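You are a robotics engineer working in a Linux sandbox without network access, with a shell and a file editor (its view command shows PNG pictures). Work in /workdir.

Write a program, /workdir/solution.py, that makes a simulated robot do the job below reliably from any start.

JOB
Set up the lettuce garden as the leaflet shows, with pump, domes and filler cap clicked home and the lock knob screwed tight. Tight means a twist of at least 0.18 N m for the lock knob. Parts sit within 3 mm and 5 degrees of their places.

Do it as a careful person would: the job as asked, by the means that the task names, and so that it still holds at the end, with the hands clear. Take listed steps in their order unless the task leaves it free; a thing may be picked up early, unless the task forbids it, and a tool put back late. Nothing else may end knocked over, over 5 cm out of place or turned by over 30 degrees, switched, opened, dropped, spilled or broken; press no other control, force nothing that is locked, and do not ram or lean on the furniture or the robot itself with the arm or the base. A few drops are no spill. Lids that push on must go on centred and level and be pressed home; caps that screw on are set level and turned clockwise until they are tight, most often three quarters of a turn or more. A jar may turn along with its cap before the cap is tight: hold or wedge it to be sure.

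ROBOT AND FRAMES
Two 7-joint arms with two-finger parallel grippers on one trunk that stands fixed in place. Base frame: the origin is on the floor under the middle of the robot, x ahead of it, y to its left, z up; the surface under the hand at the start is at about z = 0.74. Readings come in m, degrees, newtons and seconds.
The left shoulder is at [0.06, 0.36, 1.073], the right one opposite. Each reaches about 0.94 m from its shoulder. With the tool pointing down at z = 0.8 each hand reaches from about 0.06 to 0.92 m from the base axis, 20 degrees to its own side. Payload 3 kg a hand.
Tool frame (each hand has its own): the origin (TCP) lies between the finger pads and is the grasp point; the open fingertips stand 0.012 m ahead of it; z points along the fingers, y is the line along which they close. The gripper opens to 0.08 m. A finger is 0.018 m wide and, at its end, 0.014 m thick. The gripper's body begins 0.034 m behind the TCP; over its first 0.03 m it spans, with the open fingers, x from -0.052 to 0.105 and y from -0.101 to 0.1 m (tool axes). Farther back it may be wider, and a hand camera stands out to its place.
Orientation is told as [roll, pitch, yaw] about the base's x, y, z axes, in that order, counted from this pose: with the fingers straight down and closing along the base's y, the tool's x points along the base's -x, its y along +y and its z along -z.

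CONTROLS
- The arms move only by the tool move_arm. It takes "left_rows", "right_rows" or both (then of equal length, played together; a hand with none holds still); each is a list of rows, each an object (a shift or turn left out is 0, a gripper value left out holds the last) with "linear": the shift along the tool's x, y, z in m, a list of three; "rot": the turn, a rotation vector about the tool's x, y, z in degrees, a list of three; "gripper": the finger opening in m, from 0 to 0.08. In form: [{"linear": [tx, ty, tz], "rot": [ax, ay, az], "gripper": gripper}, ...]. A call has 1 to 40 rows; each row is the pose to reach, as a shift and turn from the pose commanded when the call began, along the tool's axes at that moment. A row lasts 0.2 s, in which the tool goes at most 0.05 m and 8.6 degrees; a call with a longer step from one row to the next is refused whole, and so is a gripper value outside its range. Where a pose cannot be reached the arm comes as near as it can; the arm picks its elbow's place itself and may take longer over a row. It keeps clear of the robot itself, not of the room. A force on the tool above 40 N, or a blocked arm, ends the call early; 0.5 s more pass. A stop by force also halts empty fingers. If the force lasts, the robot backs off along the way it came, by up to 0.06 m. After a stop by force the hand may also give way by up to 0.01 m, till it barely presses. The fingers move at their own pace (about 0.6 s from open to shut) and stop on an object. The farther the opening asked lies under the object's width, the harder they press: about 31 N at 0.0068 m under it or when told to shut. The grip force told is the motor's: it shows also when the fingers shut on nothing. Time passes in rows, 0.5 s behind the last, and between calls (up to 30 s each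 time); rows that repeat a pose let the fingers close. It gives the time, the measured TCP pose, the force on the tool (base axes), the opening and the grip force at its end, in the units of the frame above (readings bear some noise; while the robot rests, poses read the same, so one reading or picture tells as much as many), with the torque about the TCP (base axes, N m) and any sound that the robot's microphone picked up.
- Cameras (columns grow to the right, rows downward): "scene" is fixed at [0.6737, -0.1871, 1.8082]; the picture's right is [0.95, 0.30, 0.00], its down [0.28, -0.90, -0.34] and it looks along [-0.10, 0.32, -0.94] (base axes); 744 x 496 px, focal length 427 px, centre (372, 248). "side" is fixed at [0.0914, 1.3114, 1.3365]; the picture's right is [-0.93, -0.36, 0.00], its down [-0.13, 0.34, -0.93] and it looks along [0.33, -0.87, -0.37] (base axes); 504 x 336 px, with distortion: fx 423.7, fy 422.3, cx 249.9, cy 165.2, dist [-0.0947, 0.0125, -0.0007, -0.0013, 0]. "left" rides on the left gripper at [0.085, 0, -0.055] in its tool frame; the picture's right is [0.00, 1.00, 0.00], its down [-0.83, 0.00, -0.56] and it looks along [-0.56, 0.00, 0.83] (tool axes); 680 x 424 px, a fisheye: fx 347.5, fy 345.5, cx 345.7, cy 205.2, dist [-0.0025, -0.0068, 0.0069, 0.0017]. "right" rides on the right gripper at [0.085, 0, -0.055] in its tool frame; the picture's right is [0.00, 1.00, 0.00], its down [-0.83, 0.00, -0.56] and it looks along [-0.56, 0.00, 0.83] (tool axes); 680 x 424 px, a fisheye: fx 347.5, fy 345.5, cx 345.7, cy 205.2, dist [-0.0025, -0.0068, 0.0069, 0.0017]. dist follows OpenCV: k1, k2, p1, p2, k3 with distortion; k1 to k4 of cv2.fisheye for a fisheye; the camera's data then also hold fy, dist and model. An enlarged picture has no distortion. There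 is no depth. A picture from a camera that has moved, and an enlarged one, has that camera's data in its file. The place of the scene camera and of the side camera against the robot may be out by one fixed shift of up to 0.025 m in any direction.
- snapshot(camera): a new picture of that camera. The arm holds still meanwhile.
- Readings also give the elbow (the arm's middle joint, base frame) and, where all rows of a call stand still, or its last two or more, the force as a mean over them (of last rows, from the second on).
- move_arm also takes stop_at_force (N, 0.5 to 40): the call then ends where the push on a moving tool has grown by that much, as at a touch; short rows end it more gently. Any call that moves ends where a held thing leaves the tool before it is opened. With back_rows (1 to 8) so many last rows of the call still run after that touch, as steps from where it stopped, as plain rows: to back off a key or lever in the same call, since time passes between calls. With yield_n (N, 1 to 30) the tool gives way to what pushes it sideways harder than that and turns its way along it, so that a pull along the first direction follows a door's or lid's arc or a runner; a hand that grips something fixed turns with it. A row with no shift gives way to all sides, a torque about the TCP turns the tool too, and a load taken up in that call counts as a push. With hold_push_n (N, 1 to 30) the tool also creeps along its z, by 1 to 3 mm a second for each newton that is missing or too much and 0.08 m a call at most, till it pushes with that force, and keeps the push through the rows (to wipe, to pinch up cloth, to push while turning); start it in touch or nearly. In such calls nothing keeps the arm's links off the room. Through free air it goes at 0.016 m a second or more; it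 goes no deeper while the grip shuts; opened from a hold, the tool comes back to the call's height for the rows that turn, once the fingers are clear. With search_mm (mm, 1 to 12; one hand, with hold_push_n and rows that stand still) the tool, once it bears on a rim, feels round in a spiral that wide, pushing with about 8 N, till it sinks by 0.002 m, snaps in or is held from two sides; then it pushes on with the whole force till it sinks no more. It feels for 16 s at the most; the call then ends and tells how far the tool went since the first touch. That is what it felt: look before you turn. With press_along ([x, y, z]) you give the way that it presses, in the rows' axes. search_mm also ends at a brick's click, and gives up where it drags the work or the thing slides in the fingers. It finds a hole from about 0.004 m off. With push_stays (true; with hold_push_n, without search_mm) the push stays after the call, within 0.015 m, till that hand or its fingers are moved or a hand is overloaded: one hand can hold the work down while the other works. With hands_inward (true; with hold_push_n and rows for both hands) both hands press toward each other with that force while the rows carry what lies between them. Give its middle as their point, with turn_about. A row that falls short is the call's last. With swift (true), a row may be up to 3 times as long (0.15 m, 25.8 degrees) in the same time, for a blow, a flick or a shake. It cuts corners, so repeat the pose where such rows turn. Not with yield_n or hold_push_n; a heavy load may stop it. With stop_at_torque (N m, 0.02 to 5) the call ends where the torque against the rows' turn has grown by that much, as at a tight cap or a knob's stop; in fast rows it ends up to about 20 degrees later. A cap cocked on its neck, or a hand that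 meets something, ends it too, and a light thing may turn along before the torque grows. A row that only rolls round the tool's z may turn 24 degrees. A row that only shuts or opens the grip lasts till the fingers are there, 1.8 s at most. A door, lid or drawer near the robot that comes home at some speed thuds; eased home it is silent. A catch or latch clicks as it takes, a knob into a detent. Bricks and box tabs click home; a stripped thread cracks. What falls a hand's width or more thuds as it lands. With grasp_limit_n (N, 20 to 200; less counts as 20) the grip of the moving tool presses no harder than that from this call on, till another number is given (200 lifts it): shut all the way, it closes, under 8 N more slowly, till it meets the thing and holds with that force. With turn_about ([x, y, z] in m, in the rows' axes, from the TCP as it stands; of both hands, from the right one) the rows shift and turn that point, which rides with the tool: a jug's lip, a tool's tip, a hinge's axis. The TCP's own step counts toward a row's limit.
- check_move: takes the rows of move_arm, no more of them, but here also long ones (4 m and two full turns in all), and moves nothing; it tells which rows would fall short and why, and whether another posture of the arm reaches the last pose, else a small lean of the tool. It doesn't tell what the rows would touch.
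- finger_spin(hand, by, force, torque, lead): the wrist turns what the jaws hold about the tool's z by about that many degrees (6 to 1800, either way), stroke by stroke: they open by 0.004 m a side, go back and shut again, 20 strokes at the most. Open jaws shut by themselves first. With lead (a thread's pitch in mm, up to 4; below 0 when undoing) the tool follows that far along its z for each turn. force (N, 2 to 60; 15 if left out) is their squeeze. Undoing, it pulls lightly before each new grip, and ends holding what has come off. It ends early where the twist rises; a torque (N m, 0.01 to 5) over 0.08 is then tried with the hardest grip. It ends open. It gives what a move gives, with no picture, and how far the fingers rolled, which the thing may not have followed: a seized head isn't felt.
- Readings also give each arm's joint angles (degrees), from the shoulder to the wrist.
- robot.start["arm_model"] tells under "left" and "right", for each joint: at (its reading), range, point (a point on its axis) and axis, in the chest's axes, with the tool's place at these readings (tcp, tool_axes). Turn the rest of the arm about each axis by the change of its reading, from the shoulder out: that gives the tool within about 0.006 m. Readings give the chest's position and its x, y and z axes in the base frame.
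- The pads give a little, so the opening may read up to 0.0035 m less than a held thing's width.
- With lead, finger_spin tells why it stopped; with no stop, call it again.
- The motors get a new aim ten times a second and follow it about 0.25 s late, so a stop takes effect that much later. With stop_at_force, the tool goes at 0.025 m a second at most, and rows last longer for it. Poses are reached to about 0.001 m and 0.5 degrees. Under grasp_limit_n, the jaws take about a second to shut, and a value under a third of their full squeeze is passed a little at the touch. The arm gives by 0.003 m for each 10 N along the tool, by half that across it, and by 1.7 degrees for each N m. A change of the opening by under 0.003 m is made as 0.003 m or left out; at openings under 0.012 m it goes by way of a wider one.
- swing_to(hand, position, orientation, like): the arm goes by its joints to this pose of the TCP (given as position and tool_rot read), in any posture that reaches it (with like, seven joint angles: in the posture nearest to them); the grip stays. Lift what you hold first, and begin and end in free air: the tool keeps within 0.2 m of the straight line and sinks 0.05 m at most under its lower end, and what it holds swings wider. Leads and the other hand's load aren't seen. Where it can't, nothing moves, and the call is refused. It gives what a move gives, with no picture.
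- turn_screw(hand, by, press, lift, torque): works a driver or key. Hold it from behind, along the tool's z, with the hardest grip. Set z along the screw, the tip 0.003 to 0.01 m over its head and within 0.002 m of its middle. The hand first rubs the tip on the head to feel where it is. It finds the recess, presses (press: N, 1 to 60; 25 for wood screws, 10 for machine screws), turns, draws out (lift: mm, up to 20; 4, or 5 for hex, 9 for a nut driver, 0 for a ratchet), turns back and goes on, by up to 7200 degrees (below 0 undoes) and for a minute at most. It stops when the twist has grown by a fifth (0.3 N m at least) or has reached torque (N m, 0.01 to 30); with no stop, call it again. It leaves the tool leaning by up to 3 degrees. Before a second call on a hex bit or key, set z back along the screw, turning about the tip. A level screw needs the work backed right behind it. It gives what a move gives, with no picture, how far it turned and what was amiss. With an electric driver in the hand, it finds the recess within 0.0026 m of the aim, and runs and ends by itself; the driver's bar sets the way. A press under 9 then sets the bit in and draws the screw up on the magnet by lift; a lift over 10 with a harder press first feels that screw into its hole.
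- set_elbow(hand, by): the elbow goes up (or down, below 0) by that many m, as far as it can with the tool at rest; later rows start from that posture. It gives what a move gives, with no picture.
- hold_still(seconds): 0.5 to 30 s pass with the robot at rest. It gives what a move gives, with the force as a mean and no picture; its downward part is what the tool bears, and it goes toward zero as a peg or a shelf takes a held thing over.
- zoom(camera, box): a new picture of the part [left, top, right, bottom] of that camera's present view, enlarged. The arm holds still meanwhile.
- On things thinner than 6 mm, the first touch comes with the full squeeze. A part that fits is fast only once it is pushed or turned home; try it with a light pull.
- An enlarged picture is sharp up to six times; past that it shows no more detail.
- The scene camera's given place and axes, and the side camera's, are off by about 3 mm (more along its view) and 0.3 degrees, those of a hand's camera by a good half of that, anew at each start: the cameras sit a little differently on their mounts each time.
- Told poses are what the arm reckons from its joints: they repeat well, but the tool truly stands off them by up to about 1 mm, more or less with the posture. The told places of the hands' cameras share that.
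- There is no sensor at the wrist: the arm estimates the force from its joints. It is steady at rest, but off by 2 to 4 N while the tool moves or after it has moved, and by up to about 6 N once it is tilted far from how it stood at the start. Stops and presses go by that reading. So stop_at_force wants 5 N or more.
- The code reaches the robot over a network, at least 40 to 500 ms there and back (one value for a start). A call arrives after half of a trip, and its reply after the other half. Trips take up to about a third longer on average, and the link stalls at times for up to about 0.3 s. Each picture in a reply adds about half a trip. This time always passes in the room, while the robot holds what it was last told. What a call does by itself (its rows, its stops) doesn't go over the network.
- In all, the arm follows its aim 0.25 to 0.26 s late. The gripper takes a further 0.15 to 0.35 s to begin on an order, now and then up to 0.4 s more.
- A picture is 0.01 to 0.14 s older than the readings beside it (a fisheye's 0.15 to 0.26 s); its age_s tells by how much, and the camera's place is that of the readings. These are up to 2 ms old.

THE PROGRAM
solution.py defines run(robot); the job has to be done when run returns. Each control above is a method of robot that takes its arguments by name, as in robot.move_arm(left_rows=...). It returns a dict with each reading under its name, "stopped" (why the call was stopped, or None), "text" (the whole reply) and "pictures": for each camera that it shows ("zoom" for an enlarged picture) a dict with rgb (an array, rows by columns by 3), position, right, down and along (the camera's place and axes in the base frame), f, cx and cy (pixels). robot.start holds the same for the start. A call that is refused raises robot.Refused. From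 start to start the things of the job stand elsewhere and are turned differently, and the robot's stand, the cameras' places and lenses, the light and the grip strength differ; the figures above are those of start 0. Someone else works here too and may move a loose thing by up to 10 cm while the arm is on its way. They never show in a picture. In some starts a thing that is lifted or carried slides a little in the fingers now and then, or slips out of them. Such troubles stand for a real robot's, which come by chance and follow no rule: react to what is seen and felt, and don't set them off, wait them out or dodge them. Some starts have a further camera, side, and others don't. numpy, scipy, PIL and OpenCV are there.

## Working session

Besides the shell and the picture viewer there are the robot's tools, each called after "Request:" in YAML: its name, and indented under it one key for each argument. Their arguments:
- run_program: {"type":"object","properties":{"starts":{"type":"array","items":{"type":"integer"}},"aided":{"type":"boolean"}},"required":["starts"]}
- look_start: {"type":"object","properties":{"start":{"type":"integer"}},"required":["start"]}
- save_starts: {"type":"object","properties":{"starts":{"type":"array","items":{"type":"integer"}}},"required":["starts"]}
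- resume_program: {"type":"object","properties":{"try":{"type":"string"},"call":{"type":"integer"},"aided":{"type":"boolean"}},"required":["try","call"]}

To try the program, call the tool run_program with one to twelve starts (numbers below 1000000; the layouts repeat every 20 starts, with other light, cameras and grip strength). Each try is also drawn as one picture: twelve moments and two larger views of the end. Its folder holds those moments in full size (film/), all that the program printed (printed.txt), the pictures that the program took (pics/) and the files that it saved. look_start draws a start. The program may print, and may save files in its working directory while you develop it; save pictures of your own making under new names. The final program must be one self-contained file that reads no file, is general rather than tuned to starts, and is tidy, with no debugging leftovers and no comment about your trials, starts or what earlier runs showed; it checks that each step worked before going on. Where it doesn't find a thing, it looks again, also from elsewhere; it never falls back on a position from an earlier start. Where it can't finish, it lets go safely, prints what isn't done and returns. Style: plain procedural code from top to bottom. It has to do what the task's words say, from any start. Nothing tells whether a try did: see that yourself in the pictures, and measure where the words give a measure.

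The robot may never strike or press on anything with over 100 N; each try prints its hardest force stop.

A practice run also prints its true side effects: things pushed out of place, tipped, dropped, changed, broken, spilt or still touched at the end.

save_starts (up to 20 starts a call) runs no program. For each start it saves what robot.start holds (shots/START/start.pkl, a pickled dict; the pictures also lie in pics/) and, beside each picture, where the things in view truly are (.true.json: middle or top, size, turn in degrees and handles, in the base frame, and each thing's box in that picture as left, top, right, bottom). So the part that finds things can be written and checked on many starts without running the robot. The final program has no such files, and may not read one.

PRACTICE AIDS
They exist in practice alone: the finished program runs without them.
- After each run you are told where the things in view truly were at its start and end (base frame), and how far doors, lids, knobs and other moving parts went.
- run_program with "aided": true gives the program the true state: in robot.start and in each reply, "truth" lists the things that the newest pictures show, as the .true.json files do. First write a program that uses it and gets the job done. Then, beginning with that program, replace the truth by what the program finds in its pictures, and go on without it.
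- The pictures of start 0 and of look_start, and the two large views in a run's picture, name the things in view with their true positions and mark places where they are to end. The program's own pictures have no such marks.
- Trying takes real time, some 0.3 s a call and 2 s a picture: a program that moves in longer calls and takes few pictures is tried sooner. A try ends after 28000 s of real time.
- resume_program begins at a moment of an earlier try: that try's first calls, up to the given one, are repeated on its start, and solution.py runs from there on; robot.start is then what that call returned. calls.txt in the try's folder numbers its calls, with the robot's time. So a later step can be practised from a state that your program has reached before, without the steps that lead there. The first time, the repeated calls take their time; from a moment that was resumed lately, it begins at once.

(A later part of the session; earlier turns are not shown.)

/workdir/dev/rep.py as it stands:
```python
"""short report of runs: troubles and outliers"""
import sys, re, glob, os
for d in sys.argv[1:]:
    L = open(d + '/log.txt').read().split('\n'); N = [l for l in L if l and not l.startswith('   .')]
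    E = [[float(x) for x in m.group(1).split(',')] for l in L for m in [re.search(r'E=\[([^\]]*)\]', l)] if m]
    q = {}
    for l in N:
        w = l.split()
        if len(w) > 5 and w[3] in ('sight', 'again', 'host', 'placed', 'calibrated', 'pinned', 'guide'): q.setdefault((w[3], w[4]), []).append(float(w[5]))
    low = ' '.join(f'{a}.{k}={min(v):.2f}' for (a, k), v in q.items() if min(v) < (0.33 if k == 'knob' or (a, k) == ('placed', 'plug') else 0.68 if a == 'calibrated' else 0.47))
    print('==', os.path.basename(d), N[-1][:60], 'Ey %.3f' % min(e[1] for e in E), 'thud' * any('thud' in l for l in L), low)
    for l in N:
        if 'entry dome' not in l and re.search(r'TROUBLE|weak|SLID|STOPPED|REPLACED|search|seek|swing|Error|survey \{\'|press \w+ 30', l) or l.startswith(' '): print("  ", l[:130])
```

Request:
run_program:
  starts: [141,144,145,146,147,148,149,150]

```text
start 141: the program ran to its end; ended at 757 s after 375 calls; force stops 0; side effects: none; picture: runs/049_start141/film.png
truly, at the start (base frame, m): garden base middle [0.641, 0.155, 0.782], turned -7.0 degrees; grow deck middle [0.717, 0.445, 0.757], turned -87.0 degrees; water gauge middle [0.688, 0.303, 0.785], turned -87.0 degrees; grow basket middle [0.613, 0.511, 0.771], turned -87.0 degrees; seed plug middle [0.554, 0.508, 0.774], turned -87.0 degrees; grow basket middle [0.617, 0.443, 0.771], turned -87.0 degrees; seed plug middle [0.558, 0.44, 0.774], turned -87.0 degrees; grow basket middle [0.621, 0.376, 0.771], turned -87.0 degrees; seed plug middle [0.562, 0.372, 0.774], turned -87.0 degrees; grow basket middle [0.625, 0.308, 0.771], turned -87.0 degrees; seed plug middle [0.566, 0.304, 0.774], turned -87.0 degrees; lamp post middle [0.755, -0.273,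 0.859], turned -93.0 degrees; lamp hood middle [0.717, -0.129, 0.757], turned -93.0 degrees; water pump middle [0.753, 0.307, 0.768], turned -87.0 degrees; grow dome middle [0.719, 0.031, 0.758], turned -104.0 degrees; grow dome middle [0.581, -0.109, 0.762], turned -93.0 degrees
truly, at the end (base frame, m): garden base middle [0.641, 0.155, 0.782], turned -7.0 degrees; grow deck middle [0.717, 0.445, 0.757], turned -87.0 degrees; water gauge middle [0.688, 0.303, 0.785], turned -87.0 degrees; grow basket middle [0.613, 0.511, 0.771], turned -87.0 degrees; seed plug middle [0.554, 0.508, 0.774], turned -87.0 degrees; grow basket middle [0.617, 0.443, 0.771], turned -87.0 degrees; seed plug middle [0.558, 0.44, 0.774], turned -87.0 degrees; grow basket middle [0.621, 0.376, 0.771], turned -87.0 degrees; seed plug middle [0.562, 0.372, 0.774], turned -87.0 degrees; grow basket middle [0.625, 0.308, 0.771], turned -87.0 degrees; seed plug middle [0.566, 0.304, 0.774], turned -87.0 degrees; lamp post middle [0.755, -0.273, 0.859], turned -93.0 degrees; lamp hood middle [0.717, -0.129, 0.757], turned -93.0 degrees; water pump middle [0.652, 0.133, 0.767], turned -71.0 degrees; grow dome middle [0.719, 0.031, 0.758], turned -104.0 degrees; grow dome middle [0.581, -0.109, 0.762], turned -93.0 degrees
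At the pump: the pump has slipped.
At the pump: the pump is not where it was.
At the pump: the pump is not where it was.
Stopped: not found: basket. Not done: pump, deck, cap, gauge, basket, plug, dome, post, hood, knob.

start 144: the program ran to its end; ended at 1344 s after 742 calls; force stops 0; side effects: none; picture: runs/049_start144/film.png
truly, at the start (base frame, m): garden base middle [0.59, -0.006, 0.782], turned -93.0 degrees; grow deck middle [0.612, 0.315, 0.757], turned -90.0 degrees; water gauge middle [0.575, 0.175, 0.785], turned -90.0 degrees; grow basket middle [0.512, 0.387, 0.771], turned -90.0 degrees; seed plug middle [0.453, 0.387, 0.774], turned -90.0 degrees; grow basket middle [0.512, 0.319, 0.771], turned -90.0 degrees; seed plug middle [0.453, 0.319, 0.774], turned -90.0 degrees; grow basket middle [0.512, 0.251, 0.771], turned -90.0 degrees; seed plug middle [0.453, 0.251, 0.774], turned -90.0 degrees; grow basket middle [0.512, 0.183, 0.771], turned -90.0 degrees; seed plug middle [0.453, 0.183, 0.774], turned -90.0 degrees; lamp post middle [0.637, -0.41, 0.859], turned -85.0 degrees; lamp hood middle [0.577, -0.273, 0.757], turned -85.0 degrees; water pump middle [0.64, 0.175, 0.768], turned -90.0 degrees; grow dome middle [0.449, -0.092, 0.758], turned 159.0 degrees; grow dome middle [0.44, -0.274, 0.762], turned -85.0 degrees
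truly, at the end (base frame, m): garden base middle [0.59, -0.007, 0.782], turned -93.0 degrees; grow deck middle [0.577, -0.007, 0.832], turned -93.0 degrees; water gauge middle [0.614, -0.009, 0.811], turned -93.0 degrees; grow basket middle [0.554, 0.055, 0.812], turned -78.0 degrees; seed plug middle [0.555, 0.056, 0.819], turned -62.0 degrees; grow basket middle [0.607, 0.054, 0.812], turned -111.0 degrees; seed plug middle [0.607, 0.054, 0.819], turned -63.0 degrees; grow basket middle [0.546, -0.067, 0.812], turned -137.0 degrees; seed plug middle [0.546, -0.066, 0.819], turned -62.0 degrees; grow basket middle [0.601, -0.071, 0.812], turned -63.0 degrees; seed plug middle [0.601, -0.071, 0.819], turned -93.0 degrees; lamp post middle [0.649, -0.01, 0.881], turned -93.0 degrees; lamp hood middle [0.597, -0.007, 0.978], turned -94.0 degrees; water pump middle [0.576, -0.006, 0.77], turned -93.0 degrees; grow dome middle [0.601, -0.071, 0.855], turned 155.0 degrees; grow dome middle [0.546, -0.067, 0.855], turned -86.0 degrees
The lettuce garden is set up.

start 145: the program ran to its end; ended at 1569 s after 779 calls; force stops 0; side effects: none; picture: runs/049_start145/film.png
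truly, at the start (base frame, m): garden base middle [0.541, 0.055, 0.782], turned -90.0 degrees; grow deck middle [0.562, 0.365, 0.757], turned -90.0 degrees; water gauge middle [0.525, 0.225, 0.785], turned -90.0 degrees; grow basket middle [0.462, 0.437, 0.771], turned -90.0 degrees; seed plug middle [0.403, 0.437, 0.774], turned -90.0 degrees; grow basket middle [0.462, 0.369, 0.771], turned -90.0 degrees; seed plug middle [0.403, 0.369, 0.774], turned -90.0 degrees; grow basket middle [0.462, 0.301, 0.771], turned -90.0 degrees; seed plug middle [0.403, 0.301, 0.774], turned -90.0 degrees; grow basket middle [0.462, 0.233, 0.771], turned -90.0 degrees; seed plug middle [0.403, 0.233, 0.774], turned -90.0 degrees; lamp post middle [0.597, -0.379, 0.859], turned -90.0 degrees; lamp hood middle [0.55, -0.237, 0.757], turned -90.0 degrees; water pump middle [0.59, 0.225, 0.768], turned -90.0 degrees; grow dome middle [0.411, -0.036, 0.758], turned -13.0 degrees; grow dome middle [0.414, -0.225, 0.762], turned -90.0 degrees
truly, at the end (base frame, m): garden base middle [0.542, 0.055, 0.782], turned -90.0 degrees; grow deck middle [0.528, 0.055, 0.832], turned -90.0 degrees; water gauge middle [0.565, 0.055, 0.811], turned -89.0 degrees; grow basket middle [0.555, 0.117, 0.812], turned -89.0 degrees; seed plug middle [0.556, 0.117, 0.819], turned -89.0 degrees; grow basket middle [0.502, 0.118, 0.812], turned -50.0 degrees; seed plug middle [0.502, 0.119, 0.819], turned -68.0 degrees; grow basket middle [0.501, -0.006, 0.812], turned -45.0 degrees; seed plug middle [0.5, -0.007, 0.819], turned -59.0 degrees; grow basket middle [0.555, -0.008, 0.812], turned -74.0 degrees; seed plug middle [0.555, -0.008, 0.819], turned -91.0 degrees; lamp post middle [0.601, 0.054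, 0.881], turned -90.0 degrees; lamp hood middle [0.549, 0.054, 0.978], turned -91.0 degrees; water pump middle [0.528, 0.055, 0.77], turned -90.0 degrees; grow dome middle [0.555, -0.008, 0.855], turned -43.0 degrees; grow dome middle [0.501, -0.006, 0.855], turned -90.0 degrees
At the deck: the deck has slipped.
The lettuce garden is set up.

start 146: the program ran to its end; ended at 1261 s after 711 calls; force stops 0; side effects: none; picture: runs/049_start146/film.png
truly, at the start (base frame, m): garden base middle [0.559, 0.04, 0.782], turned 31.0 degrees; grow deck middle [0.612, 0.365, 0.757], turned -90.0 degrees; water gauge middle [0.575, 0.225, 0.785], turned -90.0 degrees; grow basket middle [0.512, 0.437, 0.771], turned -90.0 degrees; seed plug middle [0.453, 0.437, 0.774], turned -90.0 degrees; grow basket middle [0.512, 0.369, 0.771], turned -90.0 degrees; seed plug middle [0.453, 0.369, 0.774], turned -90.0 degrees; grow basket middle [0.512, 0.301, 0.771], turned -90.0 degrees; seed plug middle [0.453, 0.301, 0.774], turned -90.0 degrees; grow basket middle [0.512, 0.233, 0.771], turned -90.0 degrees; seed plug middle [0.453, 0.233, 0.774], turned -90.0 degrees; lamp post middle [0.656, -0.35, 0.859], turned -86.0 degrees; lamp hood middle [0.6, -0.211, 0.757], turned -86.0 degrees; water pump middle [0.64, 0.225, 0.768], turned -90.0 degrees; grow dome middle [0.458, -0.143, 0.762], turned -86.0 degrees; grow dome middle [0.463, -0.209, 0.762], turned -86.0 degrees
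truly, at the end (base frame, m): garden base middle [0.559, 0.041, 0.782], turned 32.0 degrees; grow deck middle [0.566, 0.03, 0.832], turned 32.0 degrees; water gauge middle [0.547, 0.061, 0.811], turned -117.0 degrees; grow basket middle [0.499, 0.021, 0.812], turned -99.0 degrees; seed plug middle [0.499, 0.02, 0.819], turned -85.0 degrees; grow basket middle [0.527, -0.026, 0.812], turned -103.0 degrees; seed plug middle [0.527, -0.025, 0.819], turned -112.0 degrees; grow basket middle [0.633, 0.04, 0.812], turned -102.0 degrees; seed plug middle [0.632, 0.039, 0.819], turned -117.0 degrees; grow basket middle [0.603, 0.085, 0.812], turned -132.0 degrees; seed plug middle [0.602, 0.085, 0.819], turned -87.0 degrees; lamp post middle [0.527, 0.091, 0.881], turned -58.0 degrees; lamp hood middle [0.555, 0.047, 0.978], turned 32.0 degrees; water pump middle [0.566, 0.03, 0.77], turned -148.0 degrees; grow dome middle [0.603, 0.085, 0.855], turned -114.0 degrees; grow dome middle [0.633, 0.04, 0.855], turned -53.0 degrees
The lettuce garden is set up.

start 147: the program ran to its end; ended at 1224 s after 716 calls; force stops 0; side effects: none; picture: runs/049_start147/film.png
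truly, at the start (base frame, m): garden base middle [0.636, -0.069, 0.782], turned -86.0 degrees; grow deck middle [0.712, 0.254, 0.757], turned -92.0 degrees; water gauge middle [0.67, 0.115, 0.785], turned -92.0 degrees; grow basket middle [0.614, 0.329, 0.771], turned -92.0 degrees; seed plug middle [0.555, 0.331, 0.774], turned -92.0 degrees; grow basket middle [0.612, 0.261, 0.771], turned -92.0 degrees; seed plug middle [0.553, 0.263, 0.774], turned -92.0 degrees; grow basket middle [0.61, 0.193, 0.771], turned -92.0 degrees; seed plug middle [0.551, 0.195, 0.774], turned -92.0 degrees; grow basket middle [0.607, 0.125, 0.771], turned -92.0 degrees; seed plug middle [0.549, 0.127, 0.774], turned -92.0 degrees; lamp post middle [0.745, -0.455, 0.859], turned -90.0 degrees; lamp hood middle [0.699, -0.313, 0.757], turned -90.0 degrees; water pump middle [0.735, 0.113, 0.768], turned -92.0 degrees; grow dome middle [0.501, -0.27, 0.758], turned 105.0 degrees; grow dome middle [0.562, -0.301, 0.762], turned -90.0 degrees
truly, at the end (base frame, m): garden base middle [0.637, -0.071, 0.782], turned -86.0 degrees; grow deck middle [0.624, -0.072, 0.832], turned -87.0 degrees; water gauge middle [0.66, -0.07, 0.811], turned -89.0 degrees; grow basket middle [0.593, -0.011, 0.812], turned -28.0 degrees; seed plug middle [0.594, -0.012, 0.819], turned -117.0 degrees; grow basket middle [0.646, -0.008, 0.812], turned -45.0 degrees; seed plug middle [0.646, -0.008, 0.819], turned -118.0 degrees; grow basket middle [0.601, -0.136, 0.812], turned -135.0 degrees; seed plug middle [0.602, -0.136, 0.819], turned -118.0 degrees; grow basket middle [0.653, -0.132, 0.812], turned -42.0 degrees; seed plug middle [0.654, -0.132, 0.819], turned -72.0 degrees; lamp post middle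 [0.696, -0.068, 0.881], turned -86.0 degrees; lamp hood middle [0.644, -0.072, 0.978], turned -86.0 degrees; water pump middle [0.623, -0.072, 0.77], turned -86.0 degrees; grow dome middle [0.593, -0.011, 0.855], turned 110.0 degrees; grow dome middle [0.601, -0.136, 0.855], turned -102.0 degrees
The lettuce garden is set up.

start 148: the program ran to its end; ended at 1360 s after 712 calls; force stops 0; side effects: none; picture: runs/049_start148/film.png
truly, at the start (base frame, m): garden base middle [0.589, 0.05, 0.782], turned 86.0 degrees; grow deck middle [0.671, 0.353, 0.757], turned -90.0 degrees; water gauge middle [0.634, 0.213, 0.785], turned -90.0 degrees; grow basket middle [0.57, 0.424, 0.771], turned -90.0 degrees; seed plug middle [0.511, 0.424, 0.774], turned -90.0 degrees; grow basket middle [0.571, 0.356, 0.771], turned -90.0 degrees; seed plug middle [0.512, 0.356, 0.774], turned -90.0 degrees; grow basket middle [0.571, 0.288, 0.771], turned -90.0 degrees; seed plug middle [0.512, 0.288, 0.774], turned -90.0 degrees; grow basket middle [0.571, 0.22, 0.771], turned -90.0 degrees; seed plug middle [0.512, 0.22, 0.774], turned -90.0 degrees; lamp post middle [0.741, -0.365, 0.859], turned -82.0 degrees; lamp hood middle [0.674, -0.231, 0.757], turned -82.0 degrees; water pump middle [0.699, 0.213, 0.768], turned -90.0 degrees; grow dome middle [0.528, -0.174, 0.762], turned -82.0 degrees; grow dome middle [0.538, -0.24, 0.762], turned -82.0 degrees
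truly, at the end (base frame, m): garden base middle [0.589, 0.05, 0.782], turned 86.0 degrees; grow deck middle [0.603, 0.05, 0.832], turned 86.0 degrees; water gauge middle [0.566, 0.053, 0.811], turned -94.0 degrees; grow basket middle [0.572, -0.01, 0.812], turned -94.0 degrees; seed plug middle [0.572, -0.009, 0.819], turned -97.0 degrees; grow basket middle [0.626, -0.015, 0.812], turned -49.0 degrees; seed plug middle [0.626, -0.014, 0.819], turned -67.0 degrees; grow basket middle [0.634, 0.109, 0.812], turned -48.0 degrees; seed plug middle [0.634, 0.11, 0.819], turned -64.0 degrees; grow basket middle [0.581, 0.113, 0.812], turned -48.0 degrees; seed plug middle [0.58, 0.113, 0.819], turned -78.0 degrees; lamp post middle [0.53, 0.055, 0.881], turned -94.0 degrees; lamp hood middle [0.582, 0.051, 0.978], turned 86.0 degrees; water pump middle [0.603, 0.049, 0.77], turned -94.0 degrees; grow dome middle [0.581, 0.113, 0.855], turned -85.0 degrees; grow dome middle [0.634, 0.109, 0.855], turned -40.0 degrees
The lettuce garden is set up.

start 149: the program ran to its end; ended at 1398 s after 717 calls; force stops 0; side effects: none; picture: runs/049_start149/film.png
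truly, at the start (base frame, m): garden base middle [0.517, 0.092, 0.782], turned 150.0 degrees; grow deck middle [0.616, 0.408, 0.757], turned -92.0 degrees; water gauge middle [0.575, 0.269, 0.785], turned -92.0 degrees; grow basket middle [0.518, 0.483, 0.771], turned -92.0 degrees; seed plug middle [0.459, 0.485, 0.774], turned -92.0 degrees; grow basket middle [0.516, 0.415, 0.771], turned -92.0 degrees; seed plug middle [0.457, 0.417, 0.774], turned -92.0 degrees; grow basket middle [0.514, 0.347, 0.771], turned -92.0 degrees; seed plug middle [0.455, 0.349, 0.774], turned -92.0 degrees; grow basket middle [0.512, 0.279, 0.771], turned -92.0 degrees; seed plug middle [0.453, 0.281, 0.774], turned -92.0 degrees; lamp post middle [0.669, -0.315, 0.859], turned -94.0 degrees; lamp hood middle [0.633, -0.17, 0.757], turned -94.0 degrees; water pump middle [0.64, 0.268, 0.768], turned -92.0 degrees; grow dome middle [0.523, -0.073, 0.762], turned -49.0 degrees; grow dome middle [0.498, -0.148, 0.762], turned -94.0 degrees
truly, at the end (base frame, m): garden base middle [0.516, 0.09, 0.782], turned 150.0 degrees; grow deck middle [0.523, 0.101, 0.832], turned 150.0 degrees; water gauge middle [0.505, 0.07, 0.811], turned -61.0 degrees; grow basket middle [0.457, 0.108, 0.812], turned -79.0 degrees; seed plug middle [0.457, 0.109, 0.819], turned -92.0 degrees; grow basket middle [0.563, 0.046, 0.812], turned -79.0 degrees; seed plug middle [0.484, 0.156, 0.819], turned -122.0 degrees; grow basket middle [0.591, 0.093, 0.812], turned -81.0 degrees; seed plug middle [0.591, 0.093, 0.819], turned -127.0 degrees; grow basket middle [0.483, 0.157, 0.812], turned -62.0 degrees; seed plug middle [0.564, 0.046, 0.819], turned -79.0 degrees; lamp post middle [0.486, 0.039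, 0.881], turned -120.0 degrees; lamp hood middle [0.513, 0.084, 0.978], turned 150.0 degrees; water pump middle [0.523, 0.102, 0.77], turned -30.0 degrees; grow dome middle [0.457, 0.108, 0.855], turned -81.0 degrees; grow dome middle [0.483, 0.157, 0.855], turned -111.0 degrees
The lettuce garden is set up.

start 150: the program ran to its end; ended at 1319 s after 722 calls; force stops 0; side effects: none; picture: runs/049_start150/film.png
truly, at the start (base frame, m): garden base middle [0.662, -0.021, 0.782], turned -95.0 degrees; grow deck middle [0.708, 0.307, 0.757], turned -88.0 degrees; water gauge middle [0.677, 0.165, 0.785], turned -88.0 degrees; grow basket middle [0.605, 0.375, 0.771], turned -88.0 degrees; seed plug middle [0.546, 0.372, 0.774], turned -88.0 degrees; grow basket middle [0.608, 0.307, 0.771], turned -88.0 degrees; seed plug middle [0.549, 0.304, 0.774], turned -88.0 degrees; grow basket middle [0.611, 0.239, 0.771], turned -88.0 degrees; seed plug middle [0.552, 0.236, 0.774], turned -88.0 degrees; grow basket middle [0.613, 0.171, 0.771], turned -88.0 degrees; seed plug middle [0.554, 0.168, 0.774], turned -88.0 degrees; lamp post middle [0.745, -0.417, 0.859], turned -92.0 degrees; lamp hood middle [0.702, -0.274, 0.757], turned -92.0 degrees; water pump middle [0.742, 0.168, 0.768], turned -88.0 degrees; grow dome middle [0.539, -0.092, 0.758], turned -154.0 degrees; grow dome middle [0.566, -0.258, 0.762], turned -92.0 degrees
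truly, at the end (base frame, m): garden base middle [0.663, -0.023, 0.782], turned -96.0 degrees; grow deck middle [0.65, -0.022, 0.832], turned -96.0 degrees; water gauge middle [0.686, -0.025, 0.811], turned -79.0 degrees; grow basket middle [0.63, 0.042, 0.812], turned -51.0 degrees; seed plug middle [0.631, 0.042, 0.819], turned -71.0 degrees; grow basket middle [0.684, 0.039, 0.812], turned -40.0 degrees; seed plug middle [0.684, 0.038, 0.819], turned -77.0 degrees; grow basket middle [0.618, -0.081, 0.812], turned -48.0 degrees; seed plug middle [0.618, -0.082, 0.819], turned -64.0 degrees; grow basket middle [0.671, -0.087, 0.812], turned -47.0 degrees; seed plug middle [0.672, -0.087, 0.819], turned -91.0 degrees; lamp post middle [0.722, -0.029, 0.881], turned -96.0 degrees; lamp hood middle [0.67, -0.023, 0.978], turned -96.0 degrees; water pump middle [0.649, -0.021, 0.77], turned -96.0 degrees; grow dome middle [0.671, -0.087, 0.855], turned -126.0 degrees; grow dome middle [0.618, -0.081, 0.855], turned -98.0 degrees
The lettuce garden is set up.
```

```bash
cd /workdir; python dev/rep.py runs/049*; grep -n -A45 "sight pump" runs/049_start141/log.txt | sed -E "s/\{'hand.*\} p=/ p=/" | cut -c1-330 | head -40;  grep -v '^   \.' runs/049_start141/log.txt | cut -c1-200
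```

```text
== 049_start141 #375 v94 c407 real 901 calls 375 Ey -0.399  pinned.base=0.38 sight.pump=0.19
   #94 v22 c48 TROUBLE pump the pump has slipped
   #173 v42 c154 TROUBLE pump the pump is not where it was
   #251 v62 c281 TROUBLE pump the pump is not where it was
   #311 v78 c397 survey {'basket': 1} base:0.69 deck:0.86 hood:0.92 post:0.72 cap:0.80 gauge:0.68 knob:0.73 pump:0.42 basket:0.73 bas
   #341 v86 c402 survey {'basket': 1} base:0.69 deck:0.86 hood:0.92 post:0.72 cap:0.80 gauge:0.68 knob:0.73 pump:0.42 basket:0.73 bas
   #371 v94 c407 survey {'basket': 1} base:0.69 deck:0.86 hood:0.92 post:0.72 cap:0.80 gauge:0.68 knob:0.73 pump:0.42 basket:0.73 bas
== 049_start144 #742 v152 c132 real 1.16e+03 calls 742 Ey -0.399  
   #46 v12 c48 survey {'post': 1} base:0.68 deck:0.95 hood:0.96 cap:0.88 gauge:0.73 knob:0.69 pump:0.85 basket:0.86 basket:0.85 baske
   #229 v54 c82 weak deck 0.462 [-0.31 -0.54  0.54]
   #258 v58 c88 hold SLID gauge 0.699 0.831 [ 0.55  0.06 -0.59] [ 0.03 -2.12 -0.  ] err -
   #327 v74 c96 weak deck 0.615 [-1.59  0.4  -0.22]
== 049_start145 #779 v159 c108 real 1.26e+03 calls 779 Ey -0.398  
   #46 v12 c38 survey {'plug': 1} base:0.72 deck:0.88 hood:0.96 post:0.71 cap:0.88 gauge:0.64 knob:0.66 pump:0.87 basket:0.78 basket:
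   #164 v39 c56 TROUBLE deck the deck has slipped
   #176 v41 c57 seek deck 2 0.866 [0.07 0.05 0.13] err -
== 049_start146 #711 v144 c102 real 1.08e+03 calls 711 Ey -0.401  
== 049_start147 #716 v144 c115 real 1.14e+03 calls 716 Ey -0.400  placed.plug=0.30
   #328 v73 c82 weak deck 0.58 [-0.06 -1.11  0.13]
== 049_start148 #712 v144 c101 real 1.17e+03 calls 712 Ey -0.398  
== 049_start149 #717 v144 c109 real 1.18e+03 calls 717 Ey -0.398  
   #669 v137 c101 weak post 0.58 [ 0.1  -0.07  0.09]
   #704 v144 c109 entry knob STOPPED [0.25 0.21 4.14]
== 049_start150 #722 v147 c120 real 1.17e+03 calls 722 Ey -0.399  placed.gauge=0.15 placed.basket=0.35 again.plug=0.45
   #199 v46 c63 weak deck 0.582 [-0.64 -0.08  0.53]
   #255 v57 c71 REPLACED gauge 0.879 [ 0.18  1.42 -0.12] 0.454 False err -
   #274 v62 c74 weak deck 0.581 [-1.73 -0.27  0.29]
   #340 v76 c87 weak deck 0.625 [-0.2  -0.35  0.65]
46:#83 v21 c48 sight pump 0.888 [ 0.12 -1.41 -1.87] err -
47-   .84 t=146.6 move_arm {'left_rows': 4} p=[0.752, 0.3069, 0.8322] r=[0.0, -0.1, -42.6] F=[1.3, 0.4, 1.9] M=[0.05, 0.02, 0.15] w=0.0223 g=0.0 E=[0.3339, 0.3421, 1.25] J=[4, 43, 1, 92, -1, 45, -38] STOP=None | 
48-   .85 t=149.0 move_arm {'left_rows': 9, 'stop_at_force': 8} p=[0.7516, 0.3069, 0.7995] r=[0.0, 0.0, -42.6] F=[0.7, 0.7, 1.0] M=[-0.05, -0.06, -0.02] w=0.0223 g=0.1 E=[0.3441, 0.3409, 1.2328] J=[4, 46, 1, 91, -1, 43, -38] STOP=None | 
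49-#87 v22 c48 again pump 0.877 0.725 [0.01 0.01 0.03] [-0.1  -0.24  0.22] err -
50-   .88 t=152.3 move_arm {'left_rows': 6, 'stop_at_force': 6} p=[0.7521, 0.307, 0.7942] r=[0.3, 0.2, -42.6] F=[-2.4, 0.7, 4.0] M=[-0.13, -0.19, 0.09] w=0.0225 g=0.9 E=[0.346, 0.3401, 1.2299] J=[4, 47, 1, 91, -1, 42, -37] STOP=None | 
51-   .89 t=153.2 move_arm {'left_rows': 1} p=[0.7521, 0.307, 0.7942] r=[0.3, 0.3, -42.6] F=[-1.7, 0.1, 2.7] M=[-0.12, -0.22, 0.1] w=0.0225 g=0.6 E=[0.346, 0.3401, 1.2299] J=[4, 47, 1, 91, -1, 42, -37] STOP=None | 
52-   .90 t=154.4 move_arm {'left_rows': 1, 'grasp_limit_n': 60} p=[0.7525, 0.3071, 0.7945] r=[0.3, 0.2, -42.6] F=[-0.3, -0.1, 2.7] M=[0.01, -0.19, 0.14] w=0.0074 g=38.8 E=[0.346, 0.3397, 1.2289] J=[4, 47, 1, 91, -1, 42, -37] STOP=None | 
53-#90 v22 c48 gripped pump 0.0074 [ 0.11 -0.57  1.28]
54-   .91 t=155.9 move_arm {'left_rows': 4} p=[0.7522, 0.3072, 0.8059] r=[0.3, 0.2, -42.6] F=[-1.3, 1.6, -0.6] M=[-0.26, -0.2, 0.14] w=0.0074 g=39.1 E=[0.342, 0.3402, 1.2359] J=[4, 45, 1, 91, -1, 43, -37] STOP=None | 
55-   .92 t=157.6 move_arm {'left_rows': 5} p=[0.7516, 0.307, 0.9106] r=[0.3, 0.3, -42.5] F=[0.8, 0.8, -1.2] M=[0.0, -0.06, 0.0] w=0.0074 g=39.2 E=[0.3089, 0.343, 1.283] J=[4, 35, 1, 92, -1, 53, -37] STOP=None | 
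56-   .93 t=160.6 swing_to  p=[0.6385, 0.1437, 0.9095] r=[0.2, -0.1, 36.3] F=[1.9, 0.8, 0.6] M=[0.04, 0.06, 0.21] w=0.0074 g=39.2 E=[0.248, 0.2889, 1.3311] J=[21, 23, 0, 112, 0, 45, 57] STOP=None | 
57-   .94 t=161.9 move_arm {'left_rows': 4} p=[0.639, 0.1426, 0.8328] r=[-0.3, 0.2, 37.2] F=[-0.4, 0.2, 0.6] M=[-0.08, -0.12, 0.2] w=0.0 g=26.9 E=[0.2799, 0.2771, 1.2989] J=[21, 32, 0, 112, 1, 36, 57] STOP=stopped in row 4 (left hand): the held thing left the tool; the commanded pose is now the measured one | stopped in row 4 (l
58-#94 v22 c48 TROUBLE pump the pump has slipped
59-   .95 t=163.2 move_arm {'left_rows': 1} p=[0.6386, 0.1424, 0.8328] r=[-0.3, 0.2, 37.2] F=[-1.3, 0.5, 0.2] M=[-0.08, -0.19, 0.17] w=0.014 g=0.0 E=[0.2799, 0.2771, 1.2999] J=[21, 31, 0, 112, 1, 36, 57] STOP=None | 
60-   .96 t=166.8 move_arm {'left_rows': 11, 'stop_at_force': 20} p=[0.6388, 0.1422, 0.9025] r=[-0.3, 0.2, 37.2] F=[0.8, 0.3, 1.8] M=[-0.01, -0.02, 0.11] w=0.014 g=0.0 E=[0.251, 0.2879, 1.3278] J=[21, 24, 0, 112, 1, 44, 57] STOP=None | 
61-   .97 t=167.6 move_arm {'right_rows': 1} p=[0.3801, -0.3795, 1.1294] r=[0.0, -0.1, -0.1] F=[-0.1, -1.2, 0.3] M=[0.18, -0.15, 0.1] w=0.08 g=0.1 E=[-0.0999, -0.3511, 1.358] J=[-3, -44, 0, 149, 0, 75, -3] STOP=None | 
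62-   .98 t=169.5 move_arm {'left_rows': 6} p=[0.6393, 0.1425, 1.0424] r=[-0.3, 0.2, 37.3] F=[1.3, 0.5, 0.5] M=[-0.13, 0.03, 0.03] w=0.014 g=0.0 E=[0.2039, 0.3059, 1.3609] J=[21, 13, 0, 105, 0, 61, 58] STOP=None | 
63-   .99 t=171.2 swing_to  p=[0.6454, 0.1426, 1.0404] r=[0.1, 13.9, -0.1] F=[-0.8, 0.4, 1.3] M=[-0.06, -0.34, 0.08] w=0.014 g=0.1 E=[0.251, 0.3008, 1.3321] J=[15, 23, 4, 89, 3, 81, 19] STOP=None | 
64-   .100 t=172.8 move_arm {'left_rows': 1} p=[0.6461, 0.1417, 1.0421] r=[0.1, 14.0, 0.0] F=[-0.2, 1.7, 0.8] M=[-0.27, -0.13, 0.05] w=0.0796 g=0.2 E=[0.251, 0.3008, 1.331] J=[16, 23, 4, 89, 3, 81, 19] STOP=None | 
65-   .103 t=176.1 swing_to  p=[0.5602, 0.1882, 1.0422] r=[-0.1, -5.1, -30.1] F=[0.8, -0.4, -0.8] M=[0.15, -0.04, 0.13] w=0.0796 g=0.0 E=[0.1178, 0.338, 1.394] J=[13, -4, 6, 129, 2, 50, -13] STOP=None | 
66-   .104 t=177.1 move_arm {'left_rows': 1} p=[0.5609, 0.1864, 1.0269] r=[-0.1, -5.0, -30.1] F=[-0.3, 0.8, 2.3] M=[-0.12, -0.1, 0.1] w=0.0796 g=0.0 E=[0.1249, 0.3359, 1.392] J=[13, -2, 6, 130, 2, 48, -12] STOP=None | 
67-   .107 t=186.4 move_arm {'left_rows': 1} p=[0.5609, 0.1869, 1.0377] r=[-0.1, -5.0, -30.1] F=[2.4, 0.4, 0.2] M=[-0.12, 0.19, 0.14] w=0.0796 g=0.1 E=[0.1198, 0.338, 1.393] J=[13, -3, 6, 129, 2, 50, -12] STOP=None | 
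68-   .108 t=188.7 swing_to  p=[0.6044, 0.1223, 1.0387] r=[0.1, 5.3, 30.1] F=[1.0, -0.1, 0.3] M=[-0.04, -0.02, 0.01] w=0.0796 g=0.1 E=[0.1942, 0.3109, 1.3671] J=[16, 11, 6, 108, 3, 64, 51] STOP=None | 
69-   .111 t=202.0 swing_to  p=[0.652, 0.1067, 1.0384] r=[0.2, 20.0, -70.1] F=[1.1, 1.4, 0.7] M=[-0.37, -0.05, 0.05] w=0.0796 g=0.0 E=[0.2489, 0.2459, 1.3141] J=[35, 28, -9, 83, -10, 84, -42] STOP=None | 
70-   .114 t=227.9 move_arm {'left_rows': 6} p=[0.6521, 0.1065, 1.179] r=[-0.1, 19.9, -70.0] F=[2.5, 0.3, 1.7] M=[-0.3, 0.2, 0.1] w=0.0796 g=0.0 E=[0.2551, 0.246, 1.3089] J=[34, 29, -9, 60, -10, 105, -46] STOP=None | 
71-   .115 t=230.5 swing_to  p=[0.4824, 0.4396, 1.1792] r=[0.0, 13.9, 0.2] F=[-0.7, -1.1, 2.9] M=[0.04, -0.3, -0.02] w=0.0796 g=0.1 E=[0.062, 0.352, 1.3991] J=[-16, -15, 6, 116, -1, 92, -10] STOP=None | 
72-   .118 t=234.3 swing_to  p=[0.6922, 0.4402, 1.1793] r=[-0.2, 14.0, -0.2] F=[-1.0, 0.8, 0.2] M=[-0.12, -0.24, 0.04] w=0.0796 g=0.1 E=[0.2771, 0.387, 1.3161] J=[-7, 27, 1, 62, -2, 104, -7] STOP=None | 
73-   .121 t=237.2 swing_to  p=[0.6886, 0.17, 1.1796] r=[-0.1, 14.2, -0.1] F=[-1.0, 0.5, 1.2] M=[-0.1, -0.25, 0.11] w=0.0796 g=0.1 E=[0.2962, 0.303, 1.2911] J=[11, 34, 8, 53, 0, 108, 18] STOP=None | 
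74-   .124 t=241.1 swing_to  p=[0.4824, 0.1698, 1.1796] r=[0.3, 13.8, 0.2] F=[-0.4, -0.9, 0.1] M=[0.02, -0.27, 0.2] w=0.0796 g=0.1 E=[0.091, 0.3559, 1.3981] J=[32, -9, -9, 111, 4, 91, 23] STOP=None | 
75-   .127 t=244.8 swing_to  p=[0.4854, 0.4402, 1.1798] r=[-0.1, -10.0, -0.2] F=[0.5, -0.2, 1.0] M=[0.05, -0.12, 0.16] w=0.0796 g=0.0 E=[-0.0159, 0.3269, 1.3888] J=[-18, -29, 6, 134, 6, 65, -15] STOP=None | 
76-   .128 t=246.2 move_arm {'left_rows': 4} p=[0.4857, 0.4399, 1.1335] r=[-0.1, -9.9, 0.3] F=[0.0, 1.3, -0.5] M=[-0.08, -0.13, 0.17] w=0.0796 g=0.2 E=[-0.0098, 0.3289, 1.3898] J=[-18, -28, 6, 140, 6, 58, -15] STOP=None | 
77-   .131 t=249.8 swing_to  p=[0.4855, 0.1699, 1.1342] r=[0.1, -10.1, -0.1] F=[-1.0, 2.2, 0.1] M=[-0.11, -0.26, -0.01] w=0.0796 g=0.0 E=[0.0291, 0.3861, 1.3968] J=[30, -22, -4, 134, -7, 58, 29] STOP=None | 
78-   .134 t=253.2 swing_to  p=[0.3797, 0.4203, 1.1338] r=[-0.1, 0.0, -0.1] F=[-0.7, -0.3, -0.1] M=[0.04, -0.18, 0.11] w=0.0796 g=0.1 E=[-0.0919, 0.3329, 1.3611] J=[-10, -43, 0, 148, 0, 75, -11] STOP=None | 
79-   .135 t=254.0 move_arm {'left_rows': 1} p=[0.38, 0.4201, 1.1304] r=[0.0, 0.1, -0.1] F=[-0.2, 1.8, 1.3] M=[-0.15, -0.16, 0.01] w=0.0796 g=0.0 E=[-0.0919, 0.3329, 1.3611] J=[-10, -43, 0, 148, 0, 74, -10] STOP=None | 
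80-   .136 t=255.5 move_arm {'right_rows': 4} p=[0.3797, -0.3795, 1.1788] r=[0.0, -0.1, -0.1] F=[0.5, -0.9, -0.7] M=[0.18, -0.05, -0.07] w=0.08 g=0.1 E=[-0.1, -0.3509, 1.3579] J=[-3, -44, 0, 142, 0, 82, -3] STOP=None | 
81-   .137 t=257.1 swing_to  p=[0.4827, -0.3302, 1.1794] r=[-0.1, 14.0, 0.2] F=[0.0, -0.9, -1.0] M=[-0.06, -0.09, 0.03] w=0.08 g=0.0 E=[0.0559, -0.3589, 1.4] J=[2, -15, 1, 117, 1, 92, 3] STOP=None | 
82-   .140 t=260.9 swing_to  p=[0.6927, -0.3304, 1.1795] r=[-0.1, 14.0, 0.2] F=[-1.0, -0.8, 0.1] M=[0.08, -0.14, -0.03] w=0.08 g=0.0 E=[0.274, -0.351, 1.3199] J=[2, 26, 1, 64, 0, 104, 2] STOP=None | 
83-   .143 t=263.6 swing_to  p=[0.6633, -0.0922, 1.1798] r=[-0.3, 14.0, 0.2] F=[1.0, -1.4, -0.3] M=[-0.03, -0.13, 0.07] w=0.08 g=0.0 E=[0.2879, -0.274, 1.291] J=[18, 34, 7, 52, 2, 107, 24] STOP=None | 
84-   .146 t=267.2 swing_to  p=[0.4822, -0.0801, 1.179] r=[0.0, 14.0, 0.2] F=[0.8, -0.5, 0.8] M=[0.07, -0.05, 0.04] w=0.08 g=0.0 E=[0.12, -0.3239, 1.392] J=[28, -2, 2, 103, 7, 91, 30] STOP=None | 
85-   .149 t=270.5 swing_to  p=[0.4855, -0.3301, 1.1794] r=[0.0, -9.9, 0.1] F=[0.1, 0.1, 1.0] M=[0.09, -0.25, 0.04] w=0.08 g=0.0 E=[-0.0249, -0.3981, 1.386] J=[16, -31, -10, 135, -7, 66, 9] STOP=None | 
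#46 v12 c40 survey {} base:0.69 deck:0.86 hood:0.93 post:0.71 cap:0.79 gauge:0.68 knob:0.71 pump:0.69 basket:0.81 basket:0.74 basket:0.74 basket:0.67 plug:0.81 plug:0.78 plug:0.78 plug:0.69 dome:0.77 
#46 v12 c41 way pump hand=left yaw=225 lean=0 turn=-180 effort=44.3
#67 v17 c46 calibrated left 0.811 [1.38 1.49 0.89] err -
#79 v20 c47 pinned base 0.466 0.687 [ 0.32  0.9  -2.1 ] err -
#83 v21 c48 sight pump 0.888 [ 0.12 -1.41 -1.87] err -
#87 v22 c48 again pump 0.877 0.725 [0.01 0.01 0.03] [-0.1  -0.24  0.22] err -
#90 v22 c48 gripped pump 0.0074 [ 0.11 -0.57  1.28]
#94 v22 c48 TROUBLE pump the pump has slipped
#155 v38 c151 survey {} base:0.69 deck:0.86 hood:0.93 post:0.74 cap:0.78 gauge:0.70 knob:0.74 pump:0.45 basket:0.79 basket:0.74 basket:0.73 basket:0.66 plug:0.81 plug:0.78 plug:0.75 plug:0.72 dome:0.7
#155 v38 c151 way pump hand=left yaw=195 lean=0 turn=-180 effort=41.1
#169 v41 c153 pinned base 0.415 0.569 [-0.04 -0.16 -2.23] err -
#173 v42 c154 sight pump 0.186 [-6.98 -4.4   0.88] err -
#173 v42 c154 TROUBLE pump the pump is not where it was
#233 v58 c278 survey {} base:0.69 deck:0.86 hood:0.92 post:0.73 cap:0.80 gauge:0.67 knob:0.73 pump:0.44 basket:0.77 basket:0.73 basket:0.72 basket:0.66 plug:0.81 plug:0.77 plug:0.75 plug:0.70 dome:0.7
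#233 v58 c279 way pump hand=left yaw=195 lean=0 turn=-180 effort=41.1
#247 v61 c280 pinned base 0.383 0.59 [-0.27  0.11 -2.14] err -
#251 v62 c281 sight pump 0.206 [-6.62 -5.42  1.3 ] err -
#251 v62 c281 TROUBLE pump the pump is not where it was
#311 v78 c397 survey {'basket': 1} base:0.69 deck:0.86 hood:0.92 post:0.72 cap:0.80 gauge:0.68 knob:0.73 pump:0.42 basket:0.73 basket:0.72 basket:0.68 plug:0.81 plug:0.78 plug:0.76 plug:0.70 dome:0.77
#341 v86 c402 survey {'basket': 1} base:0.69 deck:0.86 hood:0.92 post:0.72 cap:0.80 gauge:0.68 knob:0.73 pump:0.42 basket:0.73 basket:0.72 basket:0.68 plug:0.81 plug:0.78 plug:0.76 plug:0.70 dome:0.77
#371 v94 c407 survey {'basket': 1} base:0.69 deck:0.86 hood:0.92 post:0.72 cap:0.80 gauge:0.68 knob:0.73 pump:0.42 basket:0.73 basket:0.72 basket:0.68 plug:0.81 plug:0.78 plug:0.76 plug:0.70 dome:0.77
#375 v94 c407 real 901 calls 375
```

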